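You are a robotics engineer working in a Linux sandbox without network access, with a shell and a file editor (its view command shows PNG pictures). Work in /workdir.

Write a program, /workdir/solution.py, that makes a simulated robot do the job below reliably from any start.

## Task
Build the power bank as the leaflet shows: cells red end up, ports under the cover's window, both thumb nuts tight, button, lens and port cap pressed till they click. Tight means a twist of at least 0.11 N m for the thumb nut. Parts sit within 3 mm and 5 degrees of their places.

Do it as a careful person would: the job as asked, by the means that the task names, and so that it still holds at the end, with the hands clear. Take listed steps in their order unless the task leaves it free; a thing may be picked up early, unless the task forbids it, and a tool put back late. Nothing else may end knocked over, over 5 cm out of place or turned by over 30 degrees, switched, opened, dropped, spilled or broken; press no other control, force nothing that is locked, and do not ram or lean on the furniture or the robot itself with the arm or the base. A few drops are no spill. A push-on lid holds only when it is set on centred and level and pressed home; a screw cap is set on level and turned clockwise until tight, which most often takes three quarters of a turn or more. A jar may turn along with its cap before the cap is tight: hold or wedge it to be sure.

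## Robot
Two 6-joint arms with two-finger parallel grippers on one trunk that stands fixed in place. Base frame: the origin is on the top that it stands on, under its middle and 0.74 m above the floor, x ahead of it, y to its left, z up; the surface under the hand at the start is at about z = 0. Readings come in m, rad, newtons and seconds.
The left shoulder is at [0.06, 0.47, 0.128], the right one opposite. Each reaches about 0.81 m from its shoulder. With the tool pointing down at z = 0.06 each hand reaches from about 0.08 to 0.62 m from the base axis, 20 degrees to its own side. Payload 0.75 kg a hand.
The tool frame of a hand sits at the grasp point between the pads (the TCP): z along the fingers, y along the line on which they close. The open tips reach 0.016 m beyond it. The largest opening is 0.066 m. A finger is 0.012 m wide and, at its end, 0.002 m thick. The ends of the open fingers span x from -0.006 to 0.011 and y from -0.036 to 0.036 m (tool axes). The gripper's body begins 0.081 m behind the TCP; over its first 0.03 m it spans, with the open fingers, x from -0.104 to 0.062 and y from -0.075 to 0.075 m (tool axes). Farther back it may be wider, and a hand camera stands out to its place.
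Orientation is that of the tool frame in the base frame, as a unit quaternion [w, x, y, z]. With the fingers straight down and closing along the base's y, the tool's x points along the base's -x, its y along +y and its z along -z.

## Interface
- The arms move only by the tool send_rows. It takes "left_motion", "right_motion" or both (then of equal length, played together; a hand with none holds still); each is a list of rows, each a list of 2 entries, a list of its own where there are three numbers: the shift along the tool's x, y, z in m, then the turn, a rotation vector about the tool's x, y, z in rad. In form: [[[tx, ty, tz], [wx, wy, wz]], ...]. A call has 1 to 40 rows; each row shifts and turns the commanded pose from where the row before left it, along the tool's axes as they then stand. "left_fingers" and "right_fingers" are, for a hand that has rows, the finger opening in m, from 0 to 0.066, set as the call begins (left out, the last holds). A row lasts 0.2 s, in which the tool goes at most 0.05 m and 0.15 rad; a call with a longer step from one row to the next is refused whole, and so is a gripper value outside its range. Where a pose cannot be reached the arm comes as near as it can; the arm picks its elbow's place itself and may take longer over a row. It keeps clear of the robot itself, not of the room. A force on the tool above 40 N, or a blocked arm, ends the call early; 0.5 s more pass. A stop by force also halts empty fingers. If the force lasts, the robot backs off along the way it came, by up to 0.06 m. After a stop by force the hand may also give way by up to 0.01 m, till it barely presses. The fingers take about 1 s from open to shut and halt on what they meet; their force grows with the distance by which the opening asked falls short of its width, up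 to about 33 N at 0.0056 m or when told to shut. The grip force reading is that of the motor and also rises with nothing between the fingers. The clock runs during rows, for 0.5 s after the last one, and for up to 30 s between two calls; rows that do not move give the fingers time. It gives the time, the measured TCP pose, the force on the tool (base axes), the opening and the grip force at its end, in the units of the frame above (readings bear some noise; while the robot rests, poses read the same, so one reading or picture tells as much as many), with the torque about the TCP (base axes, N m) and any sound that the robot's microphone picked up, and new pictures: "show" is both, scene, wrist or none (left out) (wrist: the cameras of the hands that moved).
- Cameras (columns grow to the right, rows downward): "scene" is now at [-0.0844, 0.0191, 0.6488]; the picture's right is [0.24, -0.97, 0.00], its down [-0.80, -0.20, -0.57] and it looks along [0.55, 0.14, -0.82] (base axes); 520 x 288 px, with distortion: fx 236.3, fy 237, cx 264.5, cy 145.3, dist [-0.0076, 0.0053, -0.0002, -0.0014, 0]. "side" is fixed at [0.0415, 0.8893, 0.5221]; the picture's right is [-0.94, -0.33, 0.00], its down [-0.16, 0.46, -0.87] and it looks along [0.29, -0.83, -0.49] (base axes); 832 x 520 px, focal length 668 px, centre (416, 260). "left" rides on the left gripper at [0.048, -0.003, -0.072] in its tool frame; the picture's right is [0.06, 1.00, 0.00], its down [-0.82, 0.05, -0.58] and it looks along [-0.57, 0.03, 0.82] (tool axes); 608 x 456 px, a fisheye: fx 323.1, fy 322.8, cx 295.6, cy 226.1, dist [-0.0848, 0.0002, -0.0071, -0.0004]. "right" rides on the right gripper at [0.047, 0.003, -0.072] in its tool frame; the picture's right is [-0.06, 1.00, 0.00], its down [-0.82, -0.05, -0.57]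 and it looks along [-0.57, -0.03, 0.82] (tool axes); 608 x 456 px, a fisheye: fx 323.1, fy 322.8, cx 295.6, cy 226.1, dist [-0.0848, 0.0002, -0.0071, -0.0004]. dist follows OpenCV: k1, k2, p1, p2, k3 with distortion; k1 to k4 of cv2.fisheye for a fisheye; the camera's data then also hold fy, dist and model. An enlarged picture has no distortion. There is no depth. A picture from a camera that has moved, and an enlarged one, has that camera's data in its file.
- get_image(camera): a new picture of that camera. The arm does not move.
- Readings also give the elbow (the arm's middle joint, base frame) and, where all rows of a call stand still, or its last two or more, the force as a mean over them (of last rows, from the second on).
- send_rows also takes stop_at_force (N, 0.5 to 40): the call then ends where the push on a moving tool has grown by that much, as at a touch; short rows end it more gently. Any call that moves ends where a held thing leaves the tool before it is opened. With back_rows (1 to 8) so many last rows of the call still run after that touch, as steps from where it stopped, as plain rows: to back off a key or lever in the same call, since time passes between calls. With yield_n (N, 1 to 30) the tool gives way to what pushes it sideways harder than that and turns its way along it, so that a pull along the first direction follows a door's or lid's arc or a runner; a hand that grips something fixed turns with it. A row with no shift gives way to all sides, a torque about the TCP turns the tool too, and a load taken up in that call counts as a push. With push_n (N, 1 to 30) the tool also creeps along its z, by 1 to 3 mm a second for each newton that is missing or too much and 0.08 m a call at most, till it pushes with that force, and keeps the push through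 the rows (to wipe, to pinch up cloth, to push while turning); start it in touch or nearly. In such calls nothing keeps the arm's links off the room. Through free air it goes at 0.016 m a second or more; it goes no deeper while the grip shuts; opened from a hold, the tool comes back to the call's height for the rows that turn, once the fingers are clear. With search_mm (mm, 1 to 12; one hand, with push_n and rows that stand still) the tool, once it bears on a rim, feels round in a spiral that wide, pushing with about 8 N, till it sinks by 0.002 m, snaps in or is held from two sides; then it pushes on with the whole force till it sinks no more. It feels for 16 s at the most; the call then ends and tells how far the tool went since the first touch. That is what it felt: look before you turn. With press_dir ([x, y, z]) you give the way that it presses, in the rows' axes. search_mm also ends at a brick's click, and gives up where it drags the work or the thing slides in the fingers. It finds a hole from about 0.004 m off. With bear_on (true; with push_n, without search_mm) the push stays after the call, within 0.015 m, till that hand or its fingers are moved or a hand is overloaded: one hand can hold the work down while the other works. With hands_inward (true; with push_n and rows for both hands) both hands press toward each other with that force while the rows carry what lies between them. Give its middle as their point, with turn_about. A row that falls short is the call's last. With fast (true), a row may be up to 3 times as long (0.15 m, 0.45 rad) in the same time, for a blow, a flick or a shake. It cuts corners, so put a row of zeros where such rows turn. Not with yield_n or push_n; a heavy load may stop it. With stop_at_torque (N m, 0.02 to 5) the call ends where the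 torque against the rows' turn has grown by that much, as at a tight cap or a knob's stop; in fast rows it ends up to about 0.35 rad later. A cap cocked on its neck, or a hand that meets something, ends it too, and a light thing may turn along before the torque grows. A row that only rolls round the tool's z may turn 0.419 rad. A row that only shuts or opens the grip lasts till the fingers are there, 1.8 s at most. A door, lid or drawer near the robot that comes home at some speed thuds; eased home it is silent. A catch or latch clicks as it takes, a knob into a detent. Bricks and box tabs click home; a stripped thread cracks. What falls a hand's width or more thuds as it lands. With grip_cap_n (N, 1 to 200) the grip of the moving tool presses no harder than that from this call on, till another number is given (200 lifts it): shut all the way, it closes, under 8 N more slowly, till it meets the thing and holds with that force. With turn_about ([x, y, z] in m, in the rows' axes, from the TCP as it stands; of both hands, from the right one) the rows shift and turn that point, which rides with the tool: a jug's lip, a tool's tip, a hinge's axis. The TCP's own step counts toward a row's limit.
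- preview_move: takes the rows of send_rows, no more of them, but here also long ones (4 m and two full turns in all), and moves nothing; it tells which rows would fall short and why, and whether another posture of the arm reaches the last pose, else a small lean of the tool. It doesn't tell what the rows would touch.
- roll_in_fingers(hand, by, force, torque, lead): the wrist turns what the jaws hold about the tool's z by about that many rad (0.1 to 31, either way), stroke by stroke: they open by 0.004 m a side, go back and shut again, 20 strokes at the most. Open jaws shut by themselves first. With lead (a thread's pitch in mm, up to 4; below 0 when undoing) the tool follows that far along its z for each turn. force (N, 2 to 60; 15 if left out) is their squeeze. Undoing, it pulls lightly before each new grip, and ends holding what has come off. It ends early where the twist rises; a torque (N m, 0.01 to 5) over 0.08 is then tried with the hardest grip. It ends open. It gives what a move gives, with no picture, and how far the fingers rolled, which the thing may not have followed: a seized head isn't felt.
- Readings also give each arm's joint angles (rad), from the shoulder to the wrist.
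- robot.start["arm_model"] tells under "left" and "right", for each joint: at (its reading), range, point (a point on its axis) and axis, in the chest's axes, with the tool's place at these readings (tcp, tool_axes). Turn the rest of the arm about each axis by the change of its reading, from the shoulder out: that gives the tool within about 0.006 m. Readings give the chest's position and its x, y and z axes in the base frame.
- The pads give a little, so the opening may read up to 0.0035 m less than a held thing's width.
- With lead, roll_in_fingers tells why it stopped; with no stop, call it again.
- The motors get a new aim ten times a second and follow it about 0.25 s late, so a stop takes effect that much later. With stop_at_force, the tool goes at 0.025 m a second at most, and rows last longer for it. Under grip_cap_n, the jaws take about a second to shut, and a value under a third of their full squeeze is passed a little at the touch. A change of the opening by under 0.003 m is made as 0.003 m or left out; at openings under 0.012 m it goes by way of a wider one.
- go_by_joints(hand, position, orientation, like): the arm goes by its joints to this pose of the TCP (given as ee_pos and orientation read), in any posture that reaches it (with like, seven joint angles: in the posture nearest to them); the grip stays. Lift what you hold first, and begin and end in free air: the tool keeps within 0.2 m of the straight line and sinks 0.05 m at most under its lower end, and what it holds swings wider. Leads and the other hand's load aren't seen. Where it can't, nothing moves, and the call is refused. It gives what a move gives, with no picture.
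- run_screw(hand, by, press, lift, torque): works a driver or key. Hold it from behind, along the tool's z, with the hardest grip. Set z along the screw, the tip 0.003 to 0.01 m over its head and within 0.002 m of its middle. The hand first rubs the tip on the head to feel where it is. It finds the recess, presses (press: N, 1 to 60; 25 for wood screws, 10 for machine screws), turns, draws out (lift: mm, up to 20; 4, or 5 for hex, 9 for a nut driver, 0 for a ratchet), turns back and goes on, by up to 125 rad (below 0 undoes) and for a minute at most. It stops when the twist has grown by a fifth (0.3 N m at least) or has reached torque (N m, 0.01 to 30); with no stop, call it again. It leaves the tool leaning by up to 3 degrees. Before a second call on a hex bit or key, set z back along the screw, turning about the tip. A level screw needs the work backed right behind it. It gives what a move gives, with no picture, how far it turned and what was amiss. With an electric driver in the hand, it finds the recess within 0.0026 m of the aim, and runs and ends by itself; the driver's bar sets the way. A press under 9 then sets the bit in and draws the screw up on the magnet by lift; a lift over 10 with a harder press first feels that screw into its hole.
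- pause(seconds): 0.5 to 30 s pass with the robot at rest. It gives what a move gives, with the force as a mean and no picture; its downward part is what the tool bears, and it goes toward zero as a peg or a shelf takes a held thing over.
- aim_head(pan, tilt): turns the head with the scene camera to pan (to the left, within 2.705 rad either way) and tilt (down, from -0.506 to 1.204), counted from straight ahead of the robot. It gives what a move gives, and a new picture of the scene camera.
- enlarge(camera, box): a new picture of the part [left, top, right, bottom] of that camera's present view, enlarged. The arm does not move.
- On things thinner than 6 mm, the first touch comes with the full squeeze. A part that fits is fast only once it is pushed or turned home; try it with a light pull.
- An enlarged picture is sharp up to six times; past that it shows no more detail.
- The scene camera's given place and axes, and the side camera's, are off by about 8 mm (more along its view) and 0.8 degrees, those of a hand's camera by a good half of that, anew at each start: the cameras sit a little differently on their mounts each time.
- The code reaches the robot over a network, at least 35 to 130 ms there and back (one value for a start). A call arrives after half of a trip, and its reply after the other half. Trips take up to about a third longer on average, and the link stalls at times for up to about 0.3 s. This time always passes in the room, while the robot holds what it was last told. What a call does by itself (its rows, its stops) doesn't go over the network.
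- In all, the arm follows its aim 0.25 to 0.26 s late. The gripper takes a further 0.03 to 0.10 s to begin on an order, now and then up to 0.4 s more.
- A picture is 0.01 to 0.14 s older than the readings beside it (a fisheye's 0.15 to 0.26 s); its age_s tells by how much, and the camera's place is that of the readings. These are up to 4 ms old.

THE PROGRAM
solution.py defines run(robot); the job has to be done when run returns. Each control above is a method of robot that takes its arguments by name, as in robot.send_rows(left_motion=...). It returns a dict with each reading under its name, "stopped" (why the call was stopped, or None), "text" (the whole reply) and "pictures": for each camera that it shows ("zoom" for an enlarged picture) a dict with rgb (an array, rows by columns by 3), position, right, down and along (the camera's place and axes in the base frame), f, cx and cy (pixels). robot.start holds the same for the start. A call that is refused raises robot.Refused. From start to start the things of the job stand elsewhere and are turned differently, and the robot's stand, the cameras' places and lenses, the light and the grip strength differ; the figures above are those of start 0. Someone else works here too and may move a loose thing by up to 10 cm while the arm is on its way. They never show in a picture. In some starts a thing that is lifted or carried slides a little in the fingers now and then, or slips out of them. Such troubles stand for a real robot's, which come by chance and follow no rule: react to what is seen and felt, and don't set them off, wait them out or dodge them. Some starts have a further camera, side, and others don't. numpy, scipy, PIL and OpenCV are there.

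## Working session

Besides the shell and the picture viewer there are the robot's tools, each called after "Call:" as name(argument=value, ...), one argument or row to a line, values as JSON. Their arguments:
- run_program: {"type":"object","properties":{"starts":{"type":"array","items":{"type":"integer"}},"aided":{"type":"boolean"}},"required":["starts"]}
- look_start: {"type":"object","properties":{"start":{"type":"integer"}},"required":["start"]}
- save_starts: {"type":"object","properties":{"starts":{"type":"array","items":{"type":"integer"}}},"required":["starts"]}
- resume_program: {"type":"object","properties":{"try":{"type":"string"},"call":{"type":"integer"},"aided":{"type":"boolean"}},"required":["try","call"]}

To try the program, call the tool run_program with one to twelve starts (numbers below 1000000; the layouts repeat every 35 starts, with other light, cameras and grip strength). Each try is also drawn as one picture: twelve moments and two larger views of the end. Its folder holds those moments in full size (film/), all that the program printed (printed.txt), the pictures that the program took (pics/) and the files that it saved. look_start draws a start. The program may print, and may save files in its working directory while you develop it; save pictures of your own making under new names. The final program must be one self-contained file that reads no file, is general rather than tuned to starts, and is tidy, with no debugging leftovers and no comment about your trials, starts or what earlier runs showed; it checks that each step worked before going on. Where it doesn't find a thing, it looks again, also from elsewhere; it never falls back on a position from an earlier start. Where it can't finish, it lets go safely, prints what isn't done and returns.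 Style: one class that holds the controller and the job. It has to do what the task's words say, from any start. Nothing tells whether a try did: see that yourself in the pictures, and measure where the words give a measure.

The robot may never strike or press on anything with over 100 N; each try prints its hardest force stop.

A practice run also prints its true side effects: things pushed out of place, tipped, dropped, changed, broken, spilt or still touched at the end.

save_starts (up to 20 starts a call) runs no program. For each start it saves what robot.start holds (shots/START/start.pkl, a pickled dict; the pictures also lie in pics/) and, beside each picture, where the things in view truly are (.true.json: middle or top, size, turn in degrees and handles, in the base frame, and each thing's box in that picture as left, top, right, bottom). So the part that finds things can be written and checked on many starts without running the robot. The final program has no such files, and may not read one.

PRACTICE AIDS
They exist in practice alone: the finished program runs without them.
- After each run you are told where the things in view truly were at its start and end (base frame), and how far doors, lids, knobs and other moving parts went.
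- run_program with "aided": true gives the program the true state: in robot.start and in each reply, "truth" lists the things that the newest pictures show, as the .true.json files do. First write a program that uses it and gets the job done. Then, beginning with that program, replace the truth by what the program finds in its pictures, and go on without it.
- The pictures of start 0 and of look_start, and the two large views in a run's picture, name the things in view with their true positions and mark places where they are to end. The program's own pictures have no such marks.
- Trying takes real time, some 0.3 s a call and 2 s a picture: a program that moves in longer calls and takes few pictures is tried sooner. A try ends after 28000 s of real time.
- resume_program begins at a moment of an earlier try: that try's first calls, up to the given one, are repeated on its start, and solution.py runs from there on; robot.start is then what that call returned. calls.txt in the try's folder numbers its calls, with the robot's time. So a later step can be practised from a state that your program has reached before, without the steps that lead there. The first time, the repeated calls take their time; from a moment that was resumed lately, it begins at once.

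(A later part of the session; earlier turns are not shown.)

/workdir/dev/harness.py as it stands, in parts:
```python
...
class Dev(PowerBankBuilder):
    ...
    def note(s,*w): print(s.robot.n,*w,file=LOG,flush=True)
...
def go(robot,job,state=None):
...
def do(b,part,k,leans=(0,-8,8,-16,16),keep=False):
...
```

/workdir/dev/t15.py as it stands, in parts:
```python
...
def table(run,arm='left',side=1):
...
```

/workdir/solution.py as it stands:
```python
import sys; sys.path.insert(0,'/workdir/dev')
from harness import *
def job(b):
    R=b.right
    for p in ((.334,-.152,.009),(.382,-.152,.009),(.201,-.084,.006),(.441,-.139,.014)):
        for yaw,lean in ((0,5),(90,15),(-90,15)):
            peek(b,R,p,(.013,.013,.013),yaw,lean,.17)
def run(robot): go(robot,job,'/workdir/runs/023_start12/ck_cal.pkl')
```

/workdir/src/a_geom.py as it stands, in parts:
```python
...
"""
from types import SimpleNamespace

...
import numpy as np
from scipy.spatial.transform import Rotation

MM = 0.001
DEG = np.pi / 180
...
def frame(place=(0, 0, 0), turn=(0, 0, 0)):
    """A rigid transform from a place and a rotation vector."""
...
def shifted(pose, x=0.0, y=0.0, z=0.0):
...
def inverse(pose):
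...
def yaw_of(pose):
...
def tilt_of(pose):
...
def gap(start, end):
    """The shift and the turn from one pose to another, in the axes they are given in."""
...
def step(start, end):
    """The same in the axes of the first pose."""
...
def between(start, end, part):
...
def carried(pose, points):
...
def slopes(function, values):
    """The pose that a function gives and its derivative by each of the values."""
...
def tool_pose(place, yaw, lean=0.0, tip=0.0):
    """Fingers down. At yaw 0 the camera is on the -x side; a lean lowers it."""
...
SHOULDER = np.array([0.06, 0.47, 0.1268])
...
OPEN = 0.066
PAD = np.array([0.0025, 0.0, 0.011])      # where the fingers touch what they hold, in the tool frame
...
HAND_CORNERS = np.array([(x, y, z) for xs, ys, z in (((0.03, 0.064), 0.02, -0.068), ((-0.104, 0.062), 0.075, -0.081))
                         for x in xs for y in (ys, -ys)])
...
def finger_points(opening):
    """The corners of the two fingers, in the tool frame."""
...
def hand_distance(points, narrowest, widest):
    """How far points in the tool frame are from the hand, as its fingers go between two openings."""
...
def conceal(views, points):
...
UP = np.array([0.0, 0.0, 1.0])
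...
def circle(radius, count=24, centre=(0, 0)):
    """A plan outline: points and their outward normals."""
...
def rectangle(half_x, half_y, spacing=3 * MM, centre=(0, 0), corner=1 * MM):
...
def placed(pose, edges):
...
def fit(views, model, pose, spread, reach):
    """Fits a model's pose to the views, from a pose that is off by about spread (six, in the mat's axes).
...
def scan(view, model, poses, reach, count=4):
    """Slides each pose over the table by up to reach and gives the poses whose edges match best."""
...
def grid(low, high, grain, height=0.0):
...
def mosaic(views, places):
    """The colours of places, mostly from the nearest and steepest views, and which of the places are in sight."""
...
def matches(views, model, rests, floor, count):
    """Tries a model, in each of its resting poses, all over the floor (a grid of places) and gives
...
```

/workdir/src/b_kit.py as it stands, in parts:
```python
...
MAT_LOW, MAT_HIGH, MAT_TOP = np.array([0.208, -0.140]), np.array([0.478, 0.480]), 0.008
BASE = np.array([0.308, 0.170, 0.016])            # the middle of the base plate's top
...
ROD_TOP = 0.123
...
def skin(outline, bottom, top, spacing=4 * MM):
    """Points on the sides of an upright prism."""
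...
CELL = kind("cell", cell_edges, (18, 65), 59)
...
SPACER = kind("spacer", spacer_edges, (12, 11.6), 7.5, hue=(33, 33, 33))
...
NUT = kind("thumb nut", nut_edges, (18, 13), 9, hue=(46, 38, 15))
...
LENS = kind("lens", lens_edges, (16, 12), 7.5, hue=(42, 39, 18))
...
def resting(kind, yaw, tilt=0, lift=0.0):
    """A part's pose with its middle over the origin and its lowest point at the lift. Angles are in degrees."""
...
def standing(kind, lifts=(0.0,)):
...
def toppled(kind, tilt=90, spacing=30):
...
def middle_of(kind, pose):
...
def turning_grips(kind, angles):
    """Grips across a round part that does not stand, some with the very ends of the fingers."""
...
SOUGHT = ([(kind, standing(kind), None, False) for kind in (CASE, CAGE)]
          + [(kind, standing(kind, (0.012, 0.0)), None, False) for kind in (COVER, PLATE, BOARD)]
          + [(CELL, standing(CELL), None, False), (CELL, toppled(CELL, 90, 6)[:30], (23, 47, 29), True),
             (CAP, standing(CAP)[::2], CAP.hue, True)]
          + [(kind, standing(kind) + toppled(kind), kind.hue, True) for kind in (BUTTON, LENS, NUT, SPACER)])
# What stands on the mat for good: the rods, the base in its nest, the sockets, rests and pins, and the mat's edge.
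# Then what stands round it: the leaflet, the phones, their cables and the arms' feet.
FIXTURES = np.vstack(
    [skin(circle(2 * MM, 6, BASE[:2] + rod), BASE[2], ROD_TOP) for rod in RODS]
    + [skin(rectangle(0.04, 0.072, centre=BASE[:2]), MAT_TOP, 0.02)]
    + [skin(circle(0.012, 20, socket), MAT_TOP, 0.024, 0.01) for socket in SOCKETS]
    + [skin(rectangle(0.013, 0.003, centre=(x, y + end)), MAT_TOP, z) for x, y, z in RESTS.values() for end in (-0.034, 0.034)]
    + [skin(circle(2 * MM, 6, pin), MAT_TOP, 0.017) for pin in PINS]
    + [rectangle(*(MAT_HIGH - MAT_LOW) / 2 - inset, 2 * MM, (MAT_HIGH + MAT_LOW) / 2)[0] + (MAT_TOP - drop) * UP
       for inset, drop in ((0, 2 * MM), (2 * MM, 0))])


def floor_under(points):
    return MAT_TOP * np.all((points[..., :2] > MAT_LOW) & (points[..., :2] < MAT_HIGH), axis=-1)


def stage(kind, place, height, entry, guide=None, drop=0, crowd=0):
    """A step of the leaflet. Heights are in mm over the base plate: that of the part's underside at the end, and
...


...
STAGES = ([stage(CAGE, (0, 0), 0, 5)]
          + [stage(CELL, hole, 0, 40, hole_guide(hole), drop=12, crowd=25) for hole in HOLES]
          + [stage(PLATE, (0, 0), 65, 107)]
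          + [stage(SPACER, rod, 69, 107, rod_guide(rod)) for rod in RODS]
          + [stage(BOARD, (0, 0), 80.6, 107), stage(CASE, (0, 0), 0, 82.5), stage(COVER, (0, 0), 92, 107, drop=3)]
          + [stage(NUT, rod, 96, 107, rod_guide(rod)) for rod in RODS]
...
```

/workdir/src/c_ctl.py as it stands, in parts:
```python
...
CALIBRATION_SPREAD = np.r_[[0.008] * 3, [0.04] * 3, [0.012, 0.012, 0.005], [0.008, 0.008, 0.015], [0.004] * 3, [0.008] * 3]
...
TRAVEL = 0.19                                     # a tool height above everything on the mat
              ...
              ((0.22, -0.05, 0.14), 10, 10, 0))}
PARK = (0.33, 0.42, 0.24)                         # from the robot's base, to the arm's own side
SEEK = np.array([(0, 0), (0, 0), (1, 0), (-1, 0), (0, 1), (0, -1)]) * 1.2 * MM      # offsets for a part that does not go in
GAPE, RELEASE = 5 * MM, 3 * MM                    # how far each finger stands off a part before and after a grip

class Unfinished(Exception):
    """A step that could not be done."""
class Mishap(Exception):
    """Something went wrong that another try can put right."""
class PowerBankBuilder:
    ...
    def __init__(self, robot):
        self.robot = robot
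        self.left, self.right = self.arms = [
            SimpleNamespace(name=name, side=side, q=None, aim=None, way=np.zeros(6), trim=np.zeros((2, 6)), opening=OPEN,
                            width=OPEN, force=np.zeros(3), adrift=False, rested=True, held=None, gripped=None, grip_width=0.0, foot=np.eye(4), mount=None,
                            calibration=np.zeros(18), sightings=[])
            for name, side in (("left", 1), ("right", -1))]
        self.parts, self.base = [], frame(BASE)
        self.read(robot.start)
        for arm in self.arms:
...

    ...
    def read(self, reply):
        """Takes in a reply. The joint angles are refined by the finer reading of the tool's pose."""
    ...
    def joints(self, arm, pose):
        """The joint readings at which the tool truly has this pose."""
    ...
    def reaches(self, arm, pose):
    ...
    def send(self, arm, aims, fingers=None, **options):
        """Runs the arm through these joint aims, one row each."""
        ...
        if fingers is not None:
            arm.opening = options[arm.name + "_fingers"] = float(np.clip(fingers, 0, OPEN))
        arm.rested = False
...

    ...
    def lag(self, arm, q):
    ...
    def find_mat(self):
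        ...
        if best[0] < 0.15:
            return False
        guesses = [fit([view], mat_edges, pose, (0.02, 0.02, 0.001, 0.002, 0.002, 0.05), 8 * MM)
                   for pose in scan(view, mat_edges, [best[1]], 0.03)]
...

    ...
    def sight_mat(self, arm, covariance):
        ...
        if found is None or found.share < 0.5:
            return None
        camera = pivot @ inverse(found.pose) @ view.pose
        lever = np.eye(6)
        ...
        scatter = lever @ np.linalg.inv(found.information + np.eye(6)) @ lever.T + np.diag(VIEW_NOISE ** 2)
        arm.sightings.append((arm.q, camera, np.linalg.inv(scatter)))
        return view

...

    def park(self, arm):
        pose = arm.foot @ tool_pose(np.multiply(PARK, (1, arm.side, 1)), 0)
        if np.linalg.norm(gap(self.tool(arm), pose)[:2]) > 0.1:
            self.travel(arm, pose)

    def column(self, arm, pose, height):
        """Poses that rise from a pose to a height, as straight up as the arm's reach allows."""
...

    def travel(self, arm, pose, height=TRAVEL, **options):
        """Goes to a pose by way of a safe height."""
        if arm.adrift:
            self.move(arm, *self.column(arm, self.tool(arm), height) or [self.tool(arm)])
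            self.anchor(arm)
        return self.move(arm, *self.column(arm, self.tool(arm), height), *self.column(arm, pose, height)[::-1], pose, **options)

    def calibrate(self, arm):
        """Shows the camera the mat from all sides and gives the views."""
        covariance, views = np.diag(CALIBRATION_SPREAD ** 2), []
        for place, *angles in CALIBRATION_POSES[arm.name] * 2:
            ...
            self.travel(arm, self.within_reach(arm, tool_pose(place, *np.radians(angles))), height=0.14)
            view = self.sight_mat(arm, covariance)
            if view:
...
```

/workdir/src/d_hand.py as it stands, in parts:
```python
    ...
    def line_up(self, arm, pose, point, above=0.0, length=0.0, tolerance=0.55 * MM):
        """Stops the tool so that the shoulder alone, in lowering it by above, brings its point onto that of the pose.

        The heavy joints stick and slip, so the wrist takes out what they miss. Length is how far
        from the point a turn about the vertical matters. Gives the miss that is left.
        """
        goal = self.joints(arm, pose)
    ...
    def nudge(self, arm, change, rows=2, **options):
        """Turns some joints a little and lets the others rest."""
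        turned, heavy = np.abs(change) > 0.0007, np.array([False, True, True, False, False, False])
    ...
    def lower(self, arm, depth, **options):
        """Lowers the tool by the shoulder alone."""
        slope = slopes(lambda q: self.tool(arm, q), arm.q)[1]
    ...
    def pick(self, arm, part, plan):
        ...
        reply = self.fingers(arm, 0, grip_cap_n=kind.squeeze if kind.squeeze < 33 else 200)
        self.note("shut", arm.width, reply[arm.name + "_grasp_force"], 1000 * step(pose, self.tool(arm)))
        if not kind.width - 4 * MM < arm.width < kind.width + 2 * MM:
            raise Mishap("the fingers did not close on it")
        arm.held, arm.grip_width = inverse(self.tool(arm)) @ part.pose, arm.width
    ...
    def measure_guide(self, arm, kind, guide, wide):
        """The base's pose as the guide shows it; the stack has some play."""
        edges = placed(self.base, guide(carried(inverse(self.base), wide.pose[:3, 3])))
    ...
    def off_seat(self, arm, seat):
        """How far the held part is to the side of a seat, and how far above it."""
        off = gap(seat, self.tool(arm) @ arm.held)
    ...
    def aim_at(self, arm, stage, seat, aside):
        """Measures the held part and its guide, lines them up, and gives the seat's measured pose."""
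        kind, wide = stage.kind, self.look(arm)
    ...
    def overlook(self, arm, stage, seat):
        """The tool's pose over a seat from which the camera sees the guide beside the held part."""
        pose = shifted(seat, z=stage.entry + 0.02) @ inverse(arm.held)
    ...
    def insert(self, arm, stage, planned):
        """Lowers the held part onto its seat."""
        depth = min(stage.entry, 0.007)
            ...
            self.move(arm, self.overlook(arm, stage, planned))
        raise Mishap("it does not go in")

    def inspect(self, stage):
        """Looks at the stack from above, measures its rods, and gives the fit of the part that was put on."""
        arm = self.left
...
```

View /workdir/tmp/a.jpg

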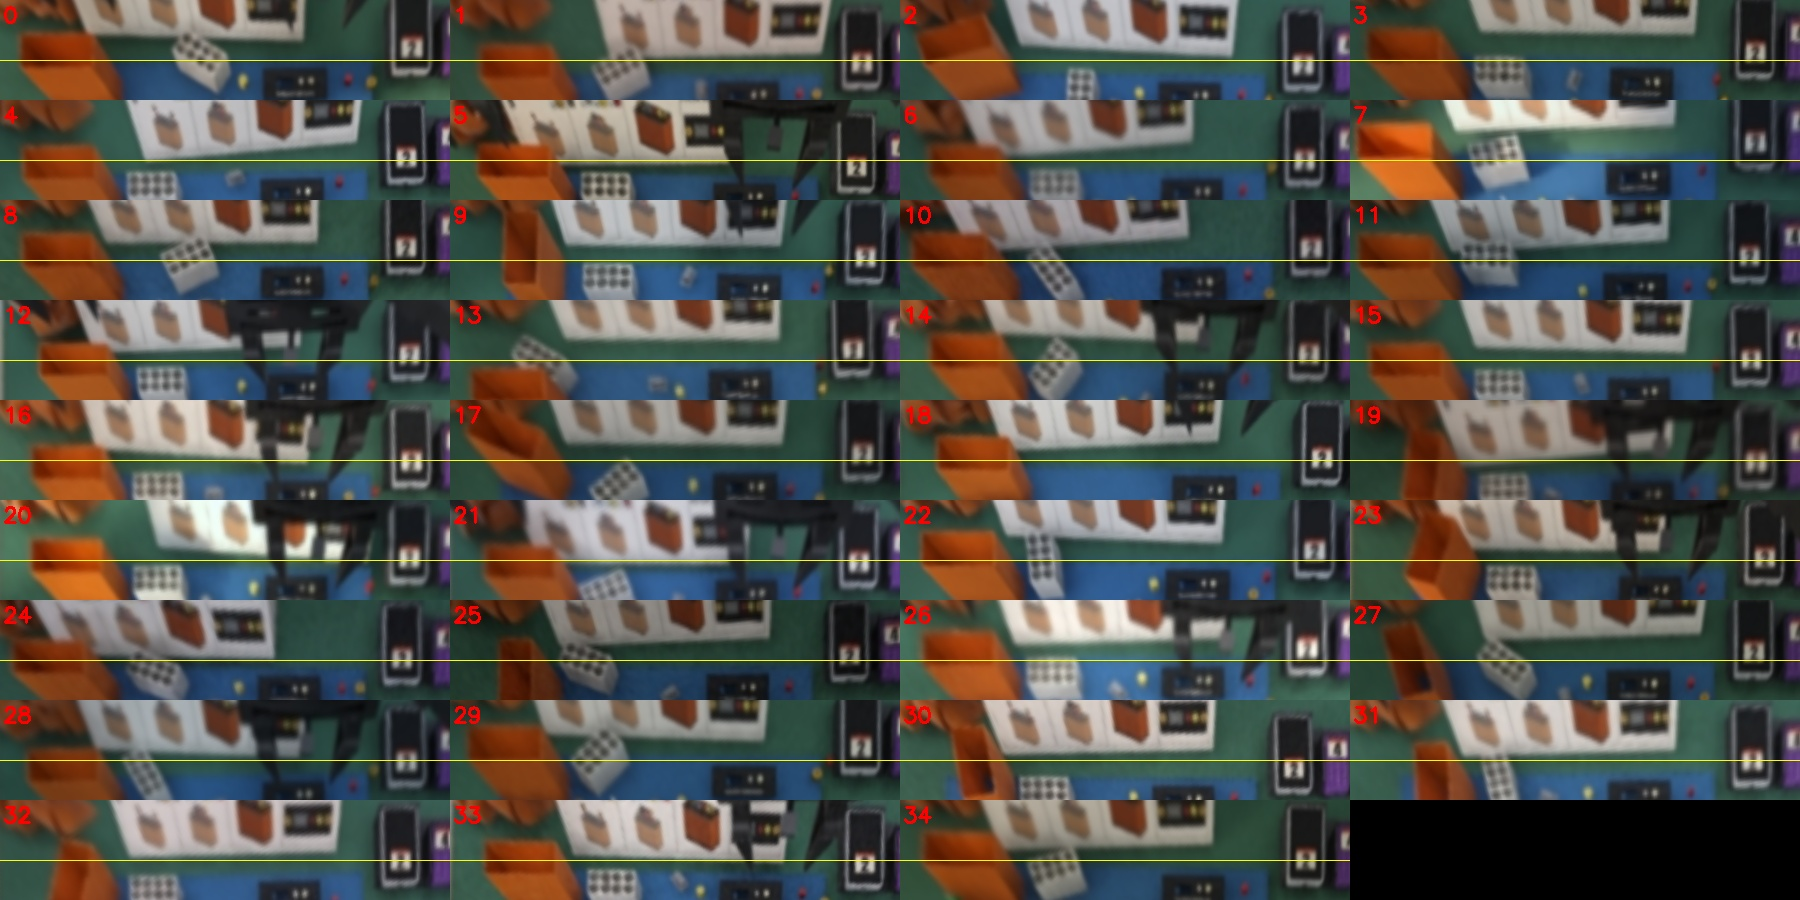

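```bash
cd /workdir && python3 - <<'E'
p='src/b_kit.py';s=open(p).read()
s=s.replace('''# Then what stands round it: the leaflet, the phones, their cables and the arms' feet.
''','''# Beside it: the phones and their cables.
''')
s=s.replace('''       for inset, drop in ((0, 2 * MM), (2 * MM, 0))])
''','''       for inset, drop in ((0, 2 * MM), (2 * MM, 0))]
    + [skin(rectangle(0.09, 0.04, 0.006, (0.52, -0.206)), 0.004, 0.026, 0.008),
       skin(rectangle(0.095, 0.04, 0.005, (0.295, -0.213)), 0.003, 0.005)])
LETTERING = skin(rectangle(0.006, 0.08, centre=(0.22, 0.17)), MAT_TOP, MAT_TOP)
ARM_FOOT = np.vstack([skin(circle(0.1, 90), 0.004, 0.02, 0.01), skin(circle(0.06, 50), 0.02, 0.15, 0.01)])
''')
s=s.replace('''def stage(kind, place''','''def before_leaflet(points):
    """How far points are in front of the leaflet, which leans back behind the mat."""
    return 0.88 * (0.495 - points[:, 0]) + 0.47 * points[:, 2]


def settled(kind, pose):
    """The pose, put level and down on the floor where it is nearly so."""
    tilt, level = tilt_of(pose) / DEG, 90 * round(tilt_of(pose) / DEG / 90)
    if abs(tilt - level) < 7:
        tilt = level
    elif not kind.round:
        return pose
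    rest = resting(kind, (np.arctan2(pose[0, 2], -pose[1, 2]) if kind.round else yaw_of(pose)) / DEG, tilt)
    place = np.subtract(*(carried(each, 0.8 * kind.height * UP) for each in (pose, rest)))
    place[2] = next((floor for floor in (0, MAT_TOP) if abs(place[2] - floor) < 2.5 * MM), place[2])
    return shifted(rest, *place)


def stage(kind, place''')
open(p,'w').write(s)

p='src/c_ctl.py';s=open(p).read()
s=s.replace('''PARK = (''','''# Rounds of looks over the table: the arm, the tool's place, its yaw and its leans.
SWEEPS = ([("left", (0.32, y, 0.2), 0, (-24, -4, 16)) for y in (0.48, 0.29, 0.09)] + [("right", (0.32, -0.12, 0.2), 0, (-24, -4, 16))],
          [("left", (x, y, 0.21), -90, (-20, 15)) for x, y in ((0.39, 0.2), (0.39, 0.45), (0.22, 0.5), (0.19, 0.25), (0.27, 0.05))]
          + [("right", (x, -0.12, 0.2), 90, (-20, 15)) for x in (0.2, 0.38)])
PARK = (''',1)
s=s.replace('''GAPE, RELEASE''','''SHAKE = np.outer((11, -9, 7, -5, 3, 0), (0, 0, 0, 1, 1, 1)) / 1000                 # leaves the wrist amid its friction
ROOMY = 1 * MM                                    # the rating of a grip that is good enough
GAPE, RELEASE''',1)
a=s.index('        self.left, self.right = self.arms');b=s.index('        self.read(robot.start)')
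s=s[:a]+'''        self.left, self.right = self.arms = [
            SimpleNamespace(name=name, side=side, foot=np.eye(4), mount=None, calibration=np.zeros(18), sightings=[],
                            q=None, aim=None, way=np.zeros(6), trim=np.zeros((2, 6)), adrift=False, rested=True,
                            width=OPEN, force=np.zeros(3), plan=None, held=None, grip_width=0.0)
            for name, side in (("left", 1), ("right", -1))]
        self.parts, self.fitted, self.base = [], [], frame(BASE)
'''+s[b:]
s=s.replace('''            arm.opening = options[arm.name + "_fingers"]''','''            options[arm.name + "_fingers"]''')
a=s.index('    def park(self, arm)');b=s.index('    def column(')
s=s[:a]+'''    def park(self, arm):
        pose = arm.foot @ tool_pose(np.multiply(PARK, (1, arm.side, 1)), 0)
        if np.linalg.norm(gap(self.tool(arm), pose)[:2]) > 0.05:
            self.hop(arm, pose)

'''+s[b:]
s=s.replace('''    def travel(self, arm, pose, height=TRAVEL, **options):''','''    def hop(self, arm, pose, height=TRAVEL, **options):''')
s=s.replace('''    def calibrate(self, arm):
        """Shows the camera the mat from all sides and gives the views."""
        covariance, views = np.diag(CALIBRATION_SPREAD ** 2), []''','''    def travel(self, arm, pose, height=TRAVEL, **options):
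        """The same, with the other arm out of the way."""
        self.park(self.left if arm is self.right else self.right)
        return self.hop(arm, pose, height, **options)

    def calibrate(self, arm):
        """Shows the camera the mat from all sides."""
        covariance = np.diag(CALIBRATION_SPREAD ** 2)''')
a=s.index('            view = self.sight_mat(arm, covariance)')
s=s[:a]+'''            if self.sight_mat(arm, covariance):
                covariance = self.solve_calibration(arm)
        if len(arm.sightings) < 5:
            raise Unfinished(f"the {arm.name} hand's camera does not find the mat")

'''
s=s.replace('''            return None
        camera = pivot''','''            return False
        camera = pivot''').replace('''np.linalg.inv(scatter)))
        return view''','''np.linalg.inv(scatter)))
        return True''')
open(p,'w').write(s)
E
cat > src/d_find.py <<'E'
    # ---- finding the parts

    def obstacles(self, near=None, without=()):
        """Points on all that stands on the table, or on what is near a pose."""
        points = np.vstack([FIXTURES] + [carried(arm.foot, ARM_FOOT + SHOULDER * (1, arm.side, 0)) for arm in self.arms]
                           + [carried(part.pose, part.kind.skin) for part in self.parts + self.fitted
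                              if not any(part is other for other in without)])
        return points if near is None else points[np.linalg.norm(points[:, :2] - near[:2, 3], axis=1) < 0.16]

    def missing(self, kind):
        """How many parts of a kind are still to be found."""
        return sum(stage.kind is kind for stage in STAGES) - sum(part.kind is kind for part in self.parts + self.fitted)

    def sweep(self, looks):
        views = []
        for name, place, yaw, leans in looks:
            arm = getattr(self, name)
            for lean in leans:
                self.travel(arm, self.within_reach(arm, tool_pose(place, yaw * DEG, lean * DEG)), fingers=OPEN)
                views.append(self.look(arm))
        return views

    def survey(self, sweeps):
        """Finds the loose parts afresh. What is found is masked out before smaller things are sought."""
        views = [view for looks in sweeps for view in self.sweep(looks)]
        floor = grid((0.08, -0.28), (0.53, 0.61), 1.5 * MM)
        floor[..., 2] = floor_under(floor)
        conceal(views, carried(self.base, skin(rectangle(0.03, 0.062), 0, 0)))
        for part in self.fitted:
            conceal(views, carried(part.pose, part.kind.skin))
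        known, self.parts = [part for part in self.parts if part.sure], []
        for kind, rests, hue, closely in SOUGHT:
            for pose in candidates(views, kind, rests, hue, floor, self.missing(kind)):
                if self.missing(kind) and not any(same_place(part, kind, pose, 0.01) for part in self.parts):
                    if closely:
                        part = next((part for part in known if part.kind is kind and same_place(part, kind, pose, 0.003)), None)
                        part = part or self.examine(kind, pose)
                    else:
                        part = loose_part(kind, fit(views, kind.edges, pose, (0.003, 0.003, 0.004, 0.02, 0.02, 0.05), 2.5 * MM))
                    if part and self.missing(part.kind):
                        self.parts.append(part)
                        conceal(views, carried(part.pose, part.kind.skin))
        self.note("survey", "; ".join("%s %.0f %.0f %.0f y%.0f t%.0f" % (p.kind.name, *1000 * middle_of(p.kind, p.pose), yaw_of(p.pose) / DEG, tilt_of(p.pose) / DEG) for p in self.parts))

    def viewpoints(self, middle, headings):
        """Rated poses of either hand that show its camera a place, with nothing in between."""
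        points = self.obstacles(frame(middle))
        others = points[np.linalg.norm(points - middle, axis=1) > 0.016]
        others = others[others[:, 2] > middle[2] + 0.008]
        for arm in self.arms:
            for heading in headings:
                for distance in (0.18, 0.24):
                    pose = tool_pose((0, 0, 0), heading, -4 * DEG)
                    sight = (pose @ arm.mount)[:3, :3] @ (0, 0.12, 1)
                    pose[:3, 3] = middle - distance * sight - (pose @ arm.mount)[:3, 3]
                    room = self.room(arm, pose, OPEN, 0, points)
                    clear = np.linalg.norm(np.cross(others - middle, sight), axis=1).min(initial=0.014)
                    if room > 2 * MM:
                        yield SimpleNamespace(arm=arm, pose=pose, heading=heading, rating=room + clear - 0.02 * distance)

    def examine(self, kind, pose):
        """Looks at a small or fallen part closely from two sides, and gives it as it truly lies, if it is there."""
        middle, views = middle_of(kind, pose), []
        first = np.arctan2(pose[1, 2], pose[0, 2])
        options = list(self.viewpoints(middle, first + np.arange(0, 2 * np.pi, np.pi / 4)))
        pairs = [(a, b) for a in options for b in options if a.arm is b.arm and 1 < (a.heading - b.heading) % (2 * np.pi) < 2.5]
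        for option in max(pairs, key=lambda pair: pair[0].rating + pair[1].rating + 0.002 * abs(np.cos(pair[0].heading - first)), default=()):
            self.travel(option.arm, option.pose, fingers=OPEN)
            views.append(self.close_look(option.arm, self.look(option.arm), middle + (kind.half[1] + kind.height / 2) * np.r_[np.eye(3), -np.eye(3)]))
        return identify(views, kind, pose, self.note) if views else None

E
cat >> src/b_kit.py <<'E'


# ---------------------------------------------------------------- telling the parts


def same_place(part, kind, pose, tolerance):
    return np.linalg.norm((middle_of(part.kind, part.pose) - middle_of(kind, pose))[:2]) < tolerance


def loose_part(kind, found):
    """The part that a fit shows, if the fit is good."""
    return SimpleNamespace(kind=kind, pose=settled(kind, found.pose), sure=True) if found.share > 0.52 else None


def likeness(views, kind, pose, hue):
    """How well the colour of a part's upper side agrees with a hue, from 0 to 1."""
    points = carried(pose, kind.skin)
    points = points[points[:, 2] > points[:, 2].max() - 2 * MM]
    colour = np.median(mosaic(views, 0.35 * points.mean(0) + 0.65 * points[None])[0][0], axis=0)
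    return np.exp(-np.sum((100 * colour / (colour.sum() + 1) - hue) ** 2) / 150)


def candidates(views, kind, rests, hue, floor, count):
    """The likeliest poses for so many parts of a kind, with a few to spare."""
    if not count:
        return []
    rated = [(score * (likeness(views, kind, pose, hue) if hue else 1), pose)
             for score, pose in matches(views, kind.edges, rests, floor, 30 if hue else count + 2)]
    return [pose for score, pose in sorted(rated, key=lambda entry: -entry[0])[:count + 3] if score > (0.35 if hue else 0.25)]


def identify(views, kind, pose, note):
    """Tries the ways in which a part, or one of a like colour, may rest at about this pose, and gives the best."""
    guesses, middle = [], middle_of(kind, pose)
    floors = {float(floor_under(middle + 0.008 * side)) for side in np.r_[np.eye(3), -np.eye(3)]}
    for each in (NUT, LENS) if kind is NUT or kind is LENS else (kind,):
        if each is CELL:
            rests = [resting(each, np.arctan2(pose[0, 2], -pose[1, 2]) / DEG + turn, 90) for turn in (0, 180)] + standing(each)
        elif each.round:
            rests = standing(each) + toppled(each) + [resting(each, 0, 180)] + toppled(each, 43, 45) * (each is NUT)
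        else:
            rests = [resting(each, yaw_of(pose) / DEG + turn) for turn in (-8, 0, 8)]
        for rest in rests:
            for floor in floors:
                for start in scan(views[0], each.edges, [shifted(rest, *middle[:2], floor)], 6 * MM, 1):
                    guesses.append((each, fit(views, each.edges, start, (0.003, 0.003, 0.0015, 0.06, 0.06, 0.2), 1.5 * MM)))
    guesses.sort(key=lambda guess: -guess[1].lead)
    note("identify", kind.name, middle * 1000, ["%s t%.0f y%.0f z%.0f %.2f %d" % (k.name[:4], tilt_of(f.pose) / DEG, np.arctan2(f.pose[0, 2], -f.pose[1, 2]) / DEG, 1000 * middle_of(k, f.pose)[2], f.share, f.lead) for k, f in guesses[:5]])
    return loose_part(*guesses[0]) if guesses else None
E
git -C /workdir status >/dev/null 2>&1; mv src/d_hand.py tmp/old_hand.py
cat > src/e_plan.py <<'E'
    # ---- planning the grips

    def room(self, arm, pose, width, gape, obstacles):
        """Rates a pose of the hand by the room that it has, and by how easy it is for the arm."""
        if pose[2, 2] > -0.4 or not self.reaches(arm, pose) or not self.reaches(arm, shifted(pose, z=0.04)):
            return -1.0
        widest = min(width + 2 * gape, OPEN)
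        corners = carried(pose, np.vstack([*finger_points(widest), HAND_CORNERS]))
        q = self.joints(arm, pose) + arm.calibration[:6]
        room = min(3 * (corners[:, 2] - floor_under(corners)).min(), before_leaflet(corners).min(), 0.03 * (q[2] - 0.7))
        room = hand_distance(carried(inverse(pose), obstacles), width, widest).min(initial=room)
        strain = 0.3 * abs(q[5]) + abs(q[3]) + 3 * max(0.7 - q[4], 0) + 3 * min(np.arccos(-pose[2, 2]), 0.5)
        return min(room, 0.004 + 0.1 * min(room, 0.012)) - 0.0005 * strain

    def best_turn(self, arm, kind, pose, grip, gape, obstacles):
        """Of the poses that look like this one, that in which the grip has most room, and its rating."""
        level = [each for each in pose @ kind.alike if abs(each[2, 0]) < 0.12 or not kind.round]
        return max(((self.room(arm, each @ grip, kind.width, gape, obstacles), each) for each in level),
                   key=lambda entry: entry[0], default=(-1.0, pose))

    def endings(self, part, arms, grips, goals):
        """For each arm and grip, the best of the rated goals at which to let the part go."""
        goals = [(worth, pose, self.obstacles(pose, [part])) for worth, pose in sorted(goals, key=lambda goal: -goal[0])]
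        endings = []
        for arm in arms:
            for grip in grips:
                ending = SimpleNamespace(arm=arm, part=part, grip=grip, rating=-0.02, end=None, stage=None)
                for worth, pose, obstacles in goals:
                    if worth > ending.rating:
                        room, end = self.best_turn(arm, part.kind, pose, grip, RELEASE, obstacles)
                        if min(room, worth) > ending.rating:
                            ending.rating, ending.end = min(room, worth), end
                endings.append(ending)
        return [ending for ending in endings if ending.end is not None]

    def best_plan(self, part, pose, endings, without=()):
        """The best of the endings for a part that is taken up at this pose."""
        obstacles, best = self.obstacles(pose, [part, *without]), SimpleNamespace(rating=-1.0)
        for ending in sorted(endings, key=lambda ending: -ending.rating):
            if ending.rating + 0.0005 > best.rating:
                room, start = self.best_turn(ending.arm, part.kind, pose, ending.grip, GAPE, obstacles)
                rating = min(room, ending.rating) + 0.1 * max(room, ending.rating) - 0.01 * abs(ending.grip[1, 3]) * (not part.kind.round)
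                if rating > best.rating:
                    best = SimpleNamespace(**{**vars(ending), "rating": rating, "start": start})
        return best

    def free_spots(self, part):
        """Places where a part can stand well clear of all else, the mat's first."""
        places = grid((0.13, -0.11), (0.45, 0.56), 0.01).reshape(-1, 3)
        places[:, 2] = floor_under(places)
        clear = KDTree(np.vstack([self.obstacles(), LETTERING])[:, :2]).query(places[:, :2])[0]
        size = np.linalg.norm(part.kind.half) if not part.kind.round else max(part.kind.half[0], part.kind.height / 2)
        clear[np.all(np.abs(places - BASE)[:, :2] < (0.04, 0.072), axis=1)] = 0
        spots = []
        for index in np.argsort(-np.minimum(clear - size, 0.04) - 3 * places[:, 2] + 0.02 * np.linalg.norm(places - BASE, axis=1)):
            if clear[index] > size + 6 * MM and all(np.linalg.norm(places[index] - spot) > 0.055 for spot in spots):
                spots.append(places[index])
        return spots[:22]

    def seatings(self, part, stage):
        """The endings at a stage's seat. The best one counts as roomy, since no other seat will do."""
        grips = [grip(11 * MM, 0, pad=PAD * UP)] if part.kind is NUT else part.kind.grips
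        endings = self.endings(part, [self.left], grips, [(1.0, shifted(self.base @ stage.seat, z=stage.drop))])
        bonus = max([4 * MM - max(ending.rating for ending in endings), 0]) if endings else 0
        for ending in endings:
            ending.stage, ending.rating = stage, ending.rating + bonus
        return endings

    def routes(self, part, stage):
        """Gives the endings of ever longer ways to the seat: straight there, by way of a free spot where the part
        is stood up, and by way of one more spot where it can be taken better."""
        kind, upright = part.kind, tilt_of(part.pose) < 20 * DEG
        endings = self.seatings(part, stage)
        yield endings
        spots = self.free_spots(part)
        if upright:
            stands = [resting(kind, yaw) for yaw in range(0, 360 // len(kind.alike), 30)]
            goals = [(self.best_plan(part, shifted(stand, *spot), endings).rating, shifted(stand, *spot)) for spot in spots for stand in stands]
            yield self.endings(part, self.arms, kind.grips, goals)
            return
        worths = [self.best_plan(part, shifted(resting(kind, 0), *spot), endings).rating for spot in spots]
        stands = standing(kind) if kind is CELL else toppled(kind, 14)
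        goals = [(worth, shifted(stand, *spot)) for worth, spot in zip(worths, spots) for stand in stands]
        endings = self.endings(part, self.arms, turning_grips(kind, (30, 40, 50, 58)), goals)
        yield endings
        lying = [shifted(rest, *spot) for spot in spots for rest in toppled(kind)]
        endings = sorted(endings, key=lambda ending: -ending.rating)[:12]
        goals = [(self.best_plan(part, pose, endings).rating, pose) for pose in lying]
        yield self.endings(part, self.arms, turning_grips(kind, (60, 75, 90, 105, 135)), goals)

    def plan(self, stage):
        """The next move toward a stage: of a part of its kind, or of one that is in the way."""
        parts = [part for part in self.parts if part.kind is stage.kind]
        best = SimpleNamespace(rating=-1.0)
        for level in zip_longest(*(self.routes(part, stage) for part in parts), fillvalue=[]):
            plans = [self.best_plan(part, part.pose, endings) for part, endings in zip(parts, level)]
            self.note("  level", [round(1000 * plan.rating, 1) for plan in plans])
            best = max([best] + plans, key=lambda plan: plan.rating)
            if best.rating > ROOMY:
                return best
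        clearing = self.clearing(parts[0])
        if clearing.rating > max(best.rating, 0):
            return clearing
        if best.rating < -3 * MM:
            raise Mishap("there is no room for the fingers")
        return best

    def clearing(self, part):
        """A move that takes away the neighbour which is most in the way of a part."""
        grips = part.kind.grips if tilt_of(part.pose) < 20 * DEG else turning_grips(part.kind, (90,))
        anywhere = [SimpleNamespace(arm=arm, grip=grip, rating=0.01) for arm in self.arms for grip in grips]
        near = [other for other in self.parts if other is not part and same_place(other, part.kind, part.pose, 0.13)]
        gains = [self.best_plan(part, part.pose, anywhere, [other]).rating for other in near]
        if max(gains, default=-1) < self.best_plan(part, part.pose, anywhere).rating + 0.3 * MM:
            return SimpleNamespace(rating=-1.0)
        other = near[np.argmax(gains)]
        routes = list(self.routes(other, next(stage for stage in STAGES if stage.kind is other.kind)))
        return self.best_plan(other, other.pose, routes[-1])

E
cat > src/f_hand.py <<'E'
    # ---- fine moves

    def line_up(self, arm, pose, point, above=0.0, length=0.0, tolerance=0.55 * MM):
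        """Stops the tool so that the shoulder alone, in lowering it by above, brings its point onto that of the pose.

        The heavy joints stick and slip, so the wrist takes out what they miss. Length is how far
        from the point a turn about the vertical matters.
        """
        goal = self.joints(arm, pose)
        slope = slopes(lambda q: self.tool(arm, q) @ frame(point), goal)[1]
        slope *= np.array([1, 1, 1, 0.02, 0.02, length + 0.005])[:, None]
        lift = np.eye(6)[1] * above / slope[2, 1]
        self.follow(arm, [(arm.q + goal + lift) / 2] + [goal + lift] * 2)
        change = np.zeros(6)
        for attempt in range(8):
            self.nudge(arm, change, shake=True)
            off = arm.q - goal
            off[1] -= slope[2] @ off / slope[2, 1]
            miss = np.linalg.norm((slope @ off)[[0, 1, 5]])
            height = slope[2] @ (arm.q - goal) - above
            self.note("line", attempt, 1000 * (slope @ off)[[0, 1, 5]], round(1000 * height, 1))
            if miss < tolerance * (1 + 0.1 * attempt) and abs(height) < max(MM, min(0.4 * above, 4 * MM)):
                return
            change, fine = np.zeros(6), [1, 3, 4, 5][:3 + (length > 0)]
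            change[fine] = np.linalg.lstsq(slope[:, fine], slope @ (goal + lift - arm.q), rcond=None)[0]
            tilt = np.linalg.norm(slope[3:5] @ (goal + lift - arm.q - change)) / 0.02
            change[1] *= abs(height) > max(0.7 * MM, min(0.3 * above, 3 * MM))
            if tilt > 0.018 + 0.004 * attempt:
                change = goal + lift - arm.q

    def nudge(self, arm, change, rows=2, shake=False, **options):
        """Turns some joints a little and lets the others rest."""
        heavy, wrist = np.array([0, 1, 1, 0, 0, 0], bool), SHAKE[0] > 0
        turned = (np.abs(change) > 0.0007) | wrist
        start, before = arm.q, self.lag(arm, arm.q)
        arm.way = np.where(turned, np.sign(change), arm.way * ~heavy) * ~wrist
        aim = self.lag(arm, start) + np.where(heavy, start, arm.aim - before)
        offsets = SHAKE if shake else np.zeros((rows + 1, 6))
        reply = self.send(arm, [aim + change * turned * min((row + 1) / rows, 1) + offset for row, offset in enumerate(offsets)], **options)
        self.note("   nudge", 1000 * change, 1000 * (arm.q - start))
        return reply

    def lower(self, arm, depth, **options):
        """Lowers the tool by the shoulder alone."""
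        slope = slopes(lambda q: self.tool(arm, q), arm.q)[1]
        return self.nudge(arm, -np.eye(6)[1] * depth / slope[2, 1], 2 + int(depth / (4 * MM)), **options)

    def lift(self, arm, height, pace=0.008):
        self.move(arm, self.within_reach(arm, shifted(self.tool(arm), z=height)), pace=pace, free=False)

    def fingers(self, arm, opening, **options):
        return self.send(arm, [arm.aim], opening, **options)

    # ---- taking and leaving

    def pick(self, plan):
        """Measures the part once more, takes it and lifts it."""
        arm, part, kind = plan.arm, plan.part, plan.part.kind
        arm.plan, part.sure = plan, False
        self.travel(arm, shifted(plan.start @ plan.grip, z=0.03), fingers=kind.width + 2 * GAPE)
        wide, spread = self.look(arm), (0.004, 0.004, 0.0003, 0.004, 0.004, 0.08)
        rough = fit([wide], kind.edges, plan.start, spread, 3 * MM)
        view = self.close_look(arm, wide, carried(rough.pose, kind.skin))
        found = fit([view], kind.edges, rough.pose, spread, 1 * MM)
        self.note("measure", kind.name, 1000 * gap(plan.start, found.pose), round(rough.share, 2), round(found.share, 2))
        self.fits.append((self.robot.n, kind.name, found.pose, view.pose))
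        if found.share < 0.45:
            raise Mishap("it is no longer where it was seen")
        plan.start = part.pose = found.pose
        pose = part.pose @ plan.grip
        self.line_up(arm, pose, PAD, 0.018, tolerance=1 * MM)
        self.lower(arm, self.tool(arm)[2, 3] - pose[2, 3])
        self.note("at grip", 1000 * step(pose, self.tool(arm)))
        reply = self.fingers(arm, 0, grip_cap_n=kind.squeeze if kind.squeeze < 33 else 200)
        self.note("shut", arm.width, reply[arm.name + "_grasp_force"], 1000 * step(pose, self.tool(arm)))
        if not kind.width - 4 * MM < arm.width < kind.width + 2 * MM:
            raise Mishap("the fingers did not close on it")
        off = carried(inverse(self.tool(arm)) @ pose, PAD) - PAD
        arm.held, arm.grip_width = shifted(inverse(plan.grip), off[0], 0, off[2]), arm.width
        self.lift(arm, 0.025)

    def measure_held(self, arm, wide):
        """Measures how the part lies in the fingers, in which it may have slid or swung."""
        kind, tool = arm.plan.part.kind, self.tool(arm)
        pose, spread = tool @ arm.held, (0.001, 0.001, 0.001, 0.02, 0.02, 0.02)
        view = self.close_look(arm, wide, np.vstack([carried(shifted(pose, z=slide), kind.skin) for slide in (0, -0.008)]))
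        found = fit([view], kind.edges, pose, spread, 1.5 * MM)
        slides = np.array([(0, 0, -3), (0, 0, -6), (0, 0, -9), (3, 0, -2), (-3, 0, -2), (0, 3, -2), (0, -3, -2), (0, 0, 3)]) * MM
        swings = [tool @ frame(PAD, (0, angle * DEG, 0)) @ frame(-PAD) @ arm.held for angle in (-4, 4, -9, 9, -15, 15, -22, 22)]
        for start in [shifted(pose, *slide) for slide in slides] + swings:
            other = fit([view], kind.edges, start, spread, 2 * MM)
            if other.share > found.share + 0.06:
                found = other
        self.note("held", kind.name, 1000 * gap(pose, found.pose), round(found.share, 2), "from plan", 1000 * step(inverse(arm.plan.grip), inverse(tool) @ found.pose))
        self.fits.append((self.robot.n, kind.name, found.pose, view.pose))
        if found.share > 0.45:
            arm.held = inverse(tool) @ found.pose
        return found.share > 0.45

    def safe_height(self, arm):
        """The tool's height at which the held part passes over the rods."""
        lowest = carried(self.tool(arm) @ arm.held, arm.plan.part.kind.skin)[:, 2].min()
        return max(ROD_TOP + 0.025 + self.tool(arm)[2, 3] - lowest, 0.17 + 0.05 * (self.tool(arm)[2, 2] > -0.9))

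    def set_down(self, arm, place):
        """Leaves the held part at a place on the table."""
        self.travel(arm, shifted(place @ inverse(arm.held), z=0.025), self.safe_height(arm))
        self.measure_held(arm, self.look(arm))
        pose = place @ inverse(arm.held)
        self.line_up(arm, pose, arm.held[:3, 3], 0.016, tolerance=1.2 * MM)
        self.lower(arm, self.tool(arm)[2, 3] - pose[2, 3] + 0.5 * MM)
        self.note("set", 1000 * gap(place, self.tool(arm) @ arm.held), arm.force)
        self.release(arm)

    def release(self, arm):
        part = arm.plan.part
        part.pose, arm.held = settled(part.kind, self.tool(arm) @ arm.held), None
        self.fingers(arm, part.kind.width + 2 * RELEASE)
        self.lift(arm, 0.03, 0.012)
        arm.plan = None

    # ---- fitting

    def measure_guide(self, arm, guide, wide):
        """The base's pose as the guide shows it; the stack has some play."""
        edges = placed(self.base, guide(carried(inverse(self.base), wide.pose[:3, 3])))
        view = self.close_look(arm, wide, edges[:, :3])
        conceal([view], carried(self.tool(arm) @ arm.held, arm.plan.part.kind.skin * 1.05))
        found = fit([view], guide, self.base, (0.001, 0.001, 0.0001, 1e-4, 1e-4, 0.01), 2 * MM)
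        self.note("guide", 1000 * step(self.base, found.pose), round(found.share, 2), found.count)
        self.fits.append((self.robot.n, [s.guide for s in STAGES].index(guide), found.pose, view.pose))
        return found.pose if found.share > 0.6 and found.count > 15 else self.base

    def off_seat(self, arm, seat):
        """How far the held part is to the side of a seat, and how far above it."""
        off = gap(seat, self.tool(arm) @ arm.held)
        return np.hypot(*off[:2]), off[2]

    def overlook(self, arm, stage, seat):
        """The tool's pose over a seat from which the camera sees the guide beside the held part."""
        pose = shifted(seat, z=stage.entry + max(0.02, stage.crowd + 0.012)) @ inverse(arm.held)
        return shifted(pose, *(-pose[:2, 0] * stage.kind.half[0] * (stage.kind is SPACER or stage.kind is NUT)))

    def aim_at(self, arm, stage, seat, aside):
        """Measures the held part and its guide, lines them up, and gives the seat's measured pose."""
        kind, wide = stage.kind, self.look(arm)
        if not self.measure_held(arm, wide):
            raise Mishap("it has shifted in the fingers")
        if stage.guide:
            seat = self.measure_guide(arm, stage.guide, wide) @ inverse(self.base) @ seat
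        mouth, point = shifted(seat, *aside, stage.entry) @ inverse(arm.held), arm.held[:3, 3]
        if stage.crowd:
            self.line_up(arm, shifted(mouth, z=stage.crowd), point, 0.006, tolerance=1 * MM)
        self.line_up(arm, mouth, point, 0.005, kind.half[1] * (not kind.round))
        return seat

    def insert(self, arm, stage, planned):
        """Lowers the held part onto its seat."""
        depth = min(stage.entry, 0.007)
        self.travel(arm, self.overlook(arm, stage, planned), self.safe_height(arm))
        for aside in SEEK:
            seat = self.aim_at(arm, stage, planned, aside)
            mouth, end = shifted(seat, z=stage.entry), shifted(seat, z=stage.drop)
            self.lower(arm, self.off_seat(arm, mouth)[1] + depth)
            self.note("in", 1000 * gap(mouth, self.tool(arm) @ arm.held), arm.force)
            side, height = self.off_seat(arm, mouth)
            if side < 3 * MM and height < -0.5 * depth:
                self.move(arm, end @ inverse(arm.held), pace=0.006, free=False)
                self.note("down", 1000 * gap(end, self.tool(arm) @ arm.held), arm.force, arm.width)
                side, height = self.off_seat(arm, end)
                if side < 3 * MM and height < 3 * MM:
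                    return
            self.note("JAM")
            self.lift(arm, 0.01 + stage.crowd - self.off_seat(arm, mouth)[1])
            self.move(arm, self.overlook(arm, stage, planned))
        raise Mishap("it does not go in")

    def inspect(self, stage, seat):
        """Looks at the stack from above, measures its rods, and gives the fit of the part that was put on."""
        arm, kind = self.left, stage.kind
        self.travel(arm, tool_pose(BASE + (-0.005, 0, 0.16), 0, 24 * DEG), height=0.16, fingers=OPEN)
        wide = self.look(arm)
        view = self.close_look(arm, wide, carried(self.base, skin(rectangle(0.03, 0.06), 0.04, 0.11, 0.05)))
        view.any_step = 0.5
        rods = fit([view], rod_edges, self.base, (0.001, 0.001, 0.0001, 1e-4, 1e-4, 0.015), 2.5 * MM)
        self.note("rods", 1000 * step(frame(BASE), rods.pose), round(rods.share, 2))
        if rods.share > 0.7:
            self.base = rods.pose
        view.any_step = 0.0
        found = fit([view], kind.edges, seat, (0.001, 0.001, 0.002, 0.01, 0.01, 0.02), 2 * MM)
        self.note("inspect", kind.name, 1000 * gap(seat, found.pose), round(found.share, 2))
        self.fits.append((self.robot.n, kind.name, found.pose, view.pose))
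        return found

    # ---- the job

    def carry_out(self, plan):
        """Makes one planned move and tells whether it fitted the part."""
        arm, part, stage = plan.arm, plan.part, plan.stage
        self.note("PLAN", arm.name, part.kind.name, "fit" if stage else "shift", round(plan.rating * 1000, 1), "alpha %.0f" % (180 - tilt_of(plan.grip) / DEG), 1000 * plan.start[:3, 3], 1000 * plan.end[:3, 3], "tilts %.0f %.0f" % (180 - tilt_of(plan.start @ plan.grip) / DEG, 180 - tilt_of(plan.end @ plan.grip) / DEG))
        upright = tilt_of(part.pose) < 20 * DEG
        self.pick(plan)
        if stage is None:
            self.set_down(arm, plan.end)
            if not upright:
                self.parts = [other for other in self.parts if other is not part]
                self.parts += filter(None, [self.examine(part.kind, part.pose)])
            return False
        seat = shifted(plan.end, z=-stage.drop)
        self.insert(arm, stage, seat)
        self.release(arm)
        self.inspect(stage, seat)
        part.pose = seat
        self.parts = [other for other in self.parts if other is not part]
        self.fitted.append(part)
        return True

    def let_go(self):
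        """Puts back what a hand still holds, and lifts the hand clear."""
        for arm in self.arms:
            try:
                if arm.held is not None:
                    self.set_down(arm, arm.plan.start)
            except Mishap:
                pass
            if arm.plan:
                self.fingers(arm, arm.plan.part.kind.width + 2 * GAPE)
                self.lift(arm, 0.03)
                arm.plan = None

    def complete(self, stage):
        mishaps = []
        for _ in range(12):
            try:
                if not any(part.kind is stage.kind for part in self.parts):
                    raise Mishap("it is not to be seen")
                if self.carry_out(self.plan(stage)):
                    return
            except Mishap as mishap:
                self.note("MISHAP", mishap)
                mishaps.append(mishap)
                self.let_go()
                if len(mishaps) == 5:
                    break
                self.survey(SWEEPS[:len(mishaps)])
        raise Unfinished(f"{stage.kind.name}: {mishaps[-1] if mishaps else 'the hand cannot take it'}")

    def prepare(self):
        for pan, tilt in ((0.25, 0.96), (0.5, 0.9), (0.0, 0.9)):
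            self.read(self.robot.aim_head(pan=pan, tilt=tilt))
            if self.find_mat():
                break
            for arm in self.arms:
                self.park(arm)
        else:
            raise Unfinished("the kit's mat is not to be seen")
        for arm in self.arms[::-1]:
            self.calibrate(arm)
        self.survey(SWEEPS[:1])
E
sed -i 's/^from types import SimpleNamespace/from itertools import zip_longest\nfrom types import SimpleNamespace/; s/^from scipy.spatial.transform import Rotation/from scipy.spatial import KDTree\nfrom scipy.spatial.transform import Rotation/' src/a_geom.py
cat runs/023_start0/solution.py 2>/dev/null | head -30; ls runs/023_start0 | head -20; head -12 runs/023_start0/calls.txt | cut -c1-200
```

```text
import sys; sys.path.insert(0,'/workdir/dev')
from harness import *
START=int(os.getcwd().split('start')[-1].split('_')[0]) if 'start' in os.getcwd() else -1
def sweep(b,arm,ys):
    for i,y in enumerate(ys):
        for lean in (-24,0,22)[::1 if i%2==0 else -1]:
            b.travel(arm,b.within_reach(arm,tool_pose((.32,y,.2),0,lean*DEG)),height=.17);b.look(arm)
def job(b):
    L,R=b.left,b.right
    print('cwd',os.getcwd()[-30:],b.find_mat())
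    b.park(R);b.calibrate(L);sweep(b,L,(.09,.29,.48));b.park(L);b.calibrate(R);sweep(b,R,(-.12,));b.park(R)
    b.checkpoint('cal')
    T=[t for t in b.robot.start['truth'] if t['name']=='cell cage']
    if not T or abs(T[0]['centre'][0]-.456)+abs(T[0]['centre'][1]-.183)>.002: return
    b.parts=[P(CAGE,.456,.183,.008,-32),P(CELL,.264,.478,.008)]+[P(CELL,x,y,.0085) for x,y in SOCKETS if (x,y)!=(.248,.44)]+[P(PLATE,*RESTS['plate']),P(BOARD,*RESTS['board']),P(COVER,*RESTS['cover']),P(CASE,.413,.405,.008),P(SPACER,.325,-.149,0),P(SPACER,.215,-.084,.008),P(CAP,.376,.161,.008,59),P(LENS,.431,.108,.008),P(BUTTON,.431,-.092,.008),P(NUT,.423,-.135,.008)]
    p=b.parts;spot=frame((.251,.01,.008))
    def via(part): b.park(L);relay(b,R,part,spot);b.park(R)
    do(b,p[0],0)
    for i,j in enumerate((5,4,3,2,1,6,7,8)): do(b,p[j],i+1)
    do(b,p[9],9)
    for i,k in ((13,10),(14,11)): via(p[i]);do(b,p[i],k)
    do(b,p[10],12);do(b,p[12],13);do(b,p[11],14,leans=(0,8,-8,16,-16,24))
    b.checkpoint('cover')
    via(p[17]);b.checkpoint('button')
def run(robot): go(robot,job)
calls.txt
ck_cal.pkl
dev.pkl
film
film.png
log.txt
pics
printed.txt
solution.py
1 0.1 s get_image
2 0.2 s get_image
3 0.2 s get_image
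4 1.4 s send_rows
5 2.2 s go_by_joints
6 5.5 s send_rows
7 6.2 s send_rows
8 7.1 s go_by_joints
9 8.6 s send_rows
10 9.7 s pause
11 9.8 s get_image
12 11.8 s send_rows
```

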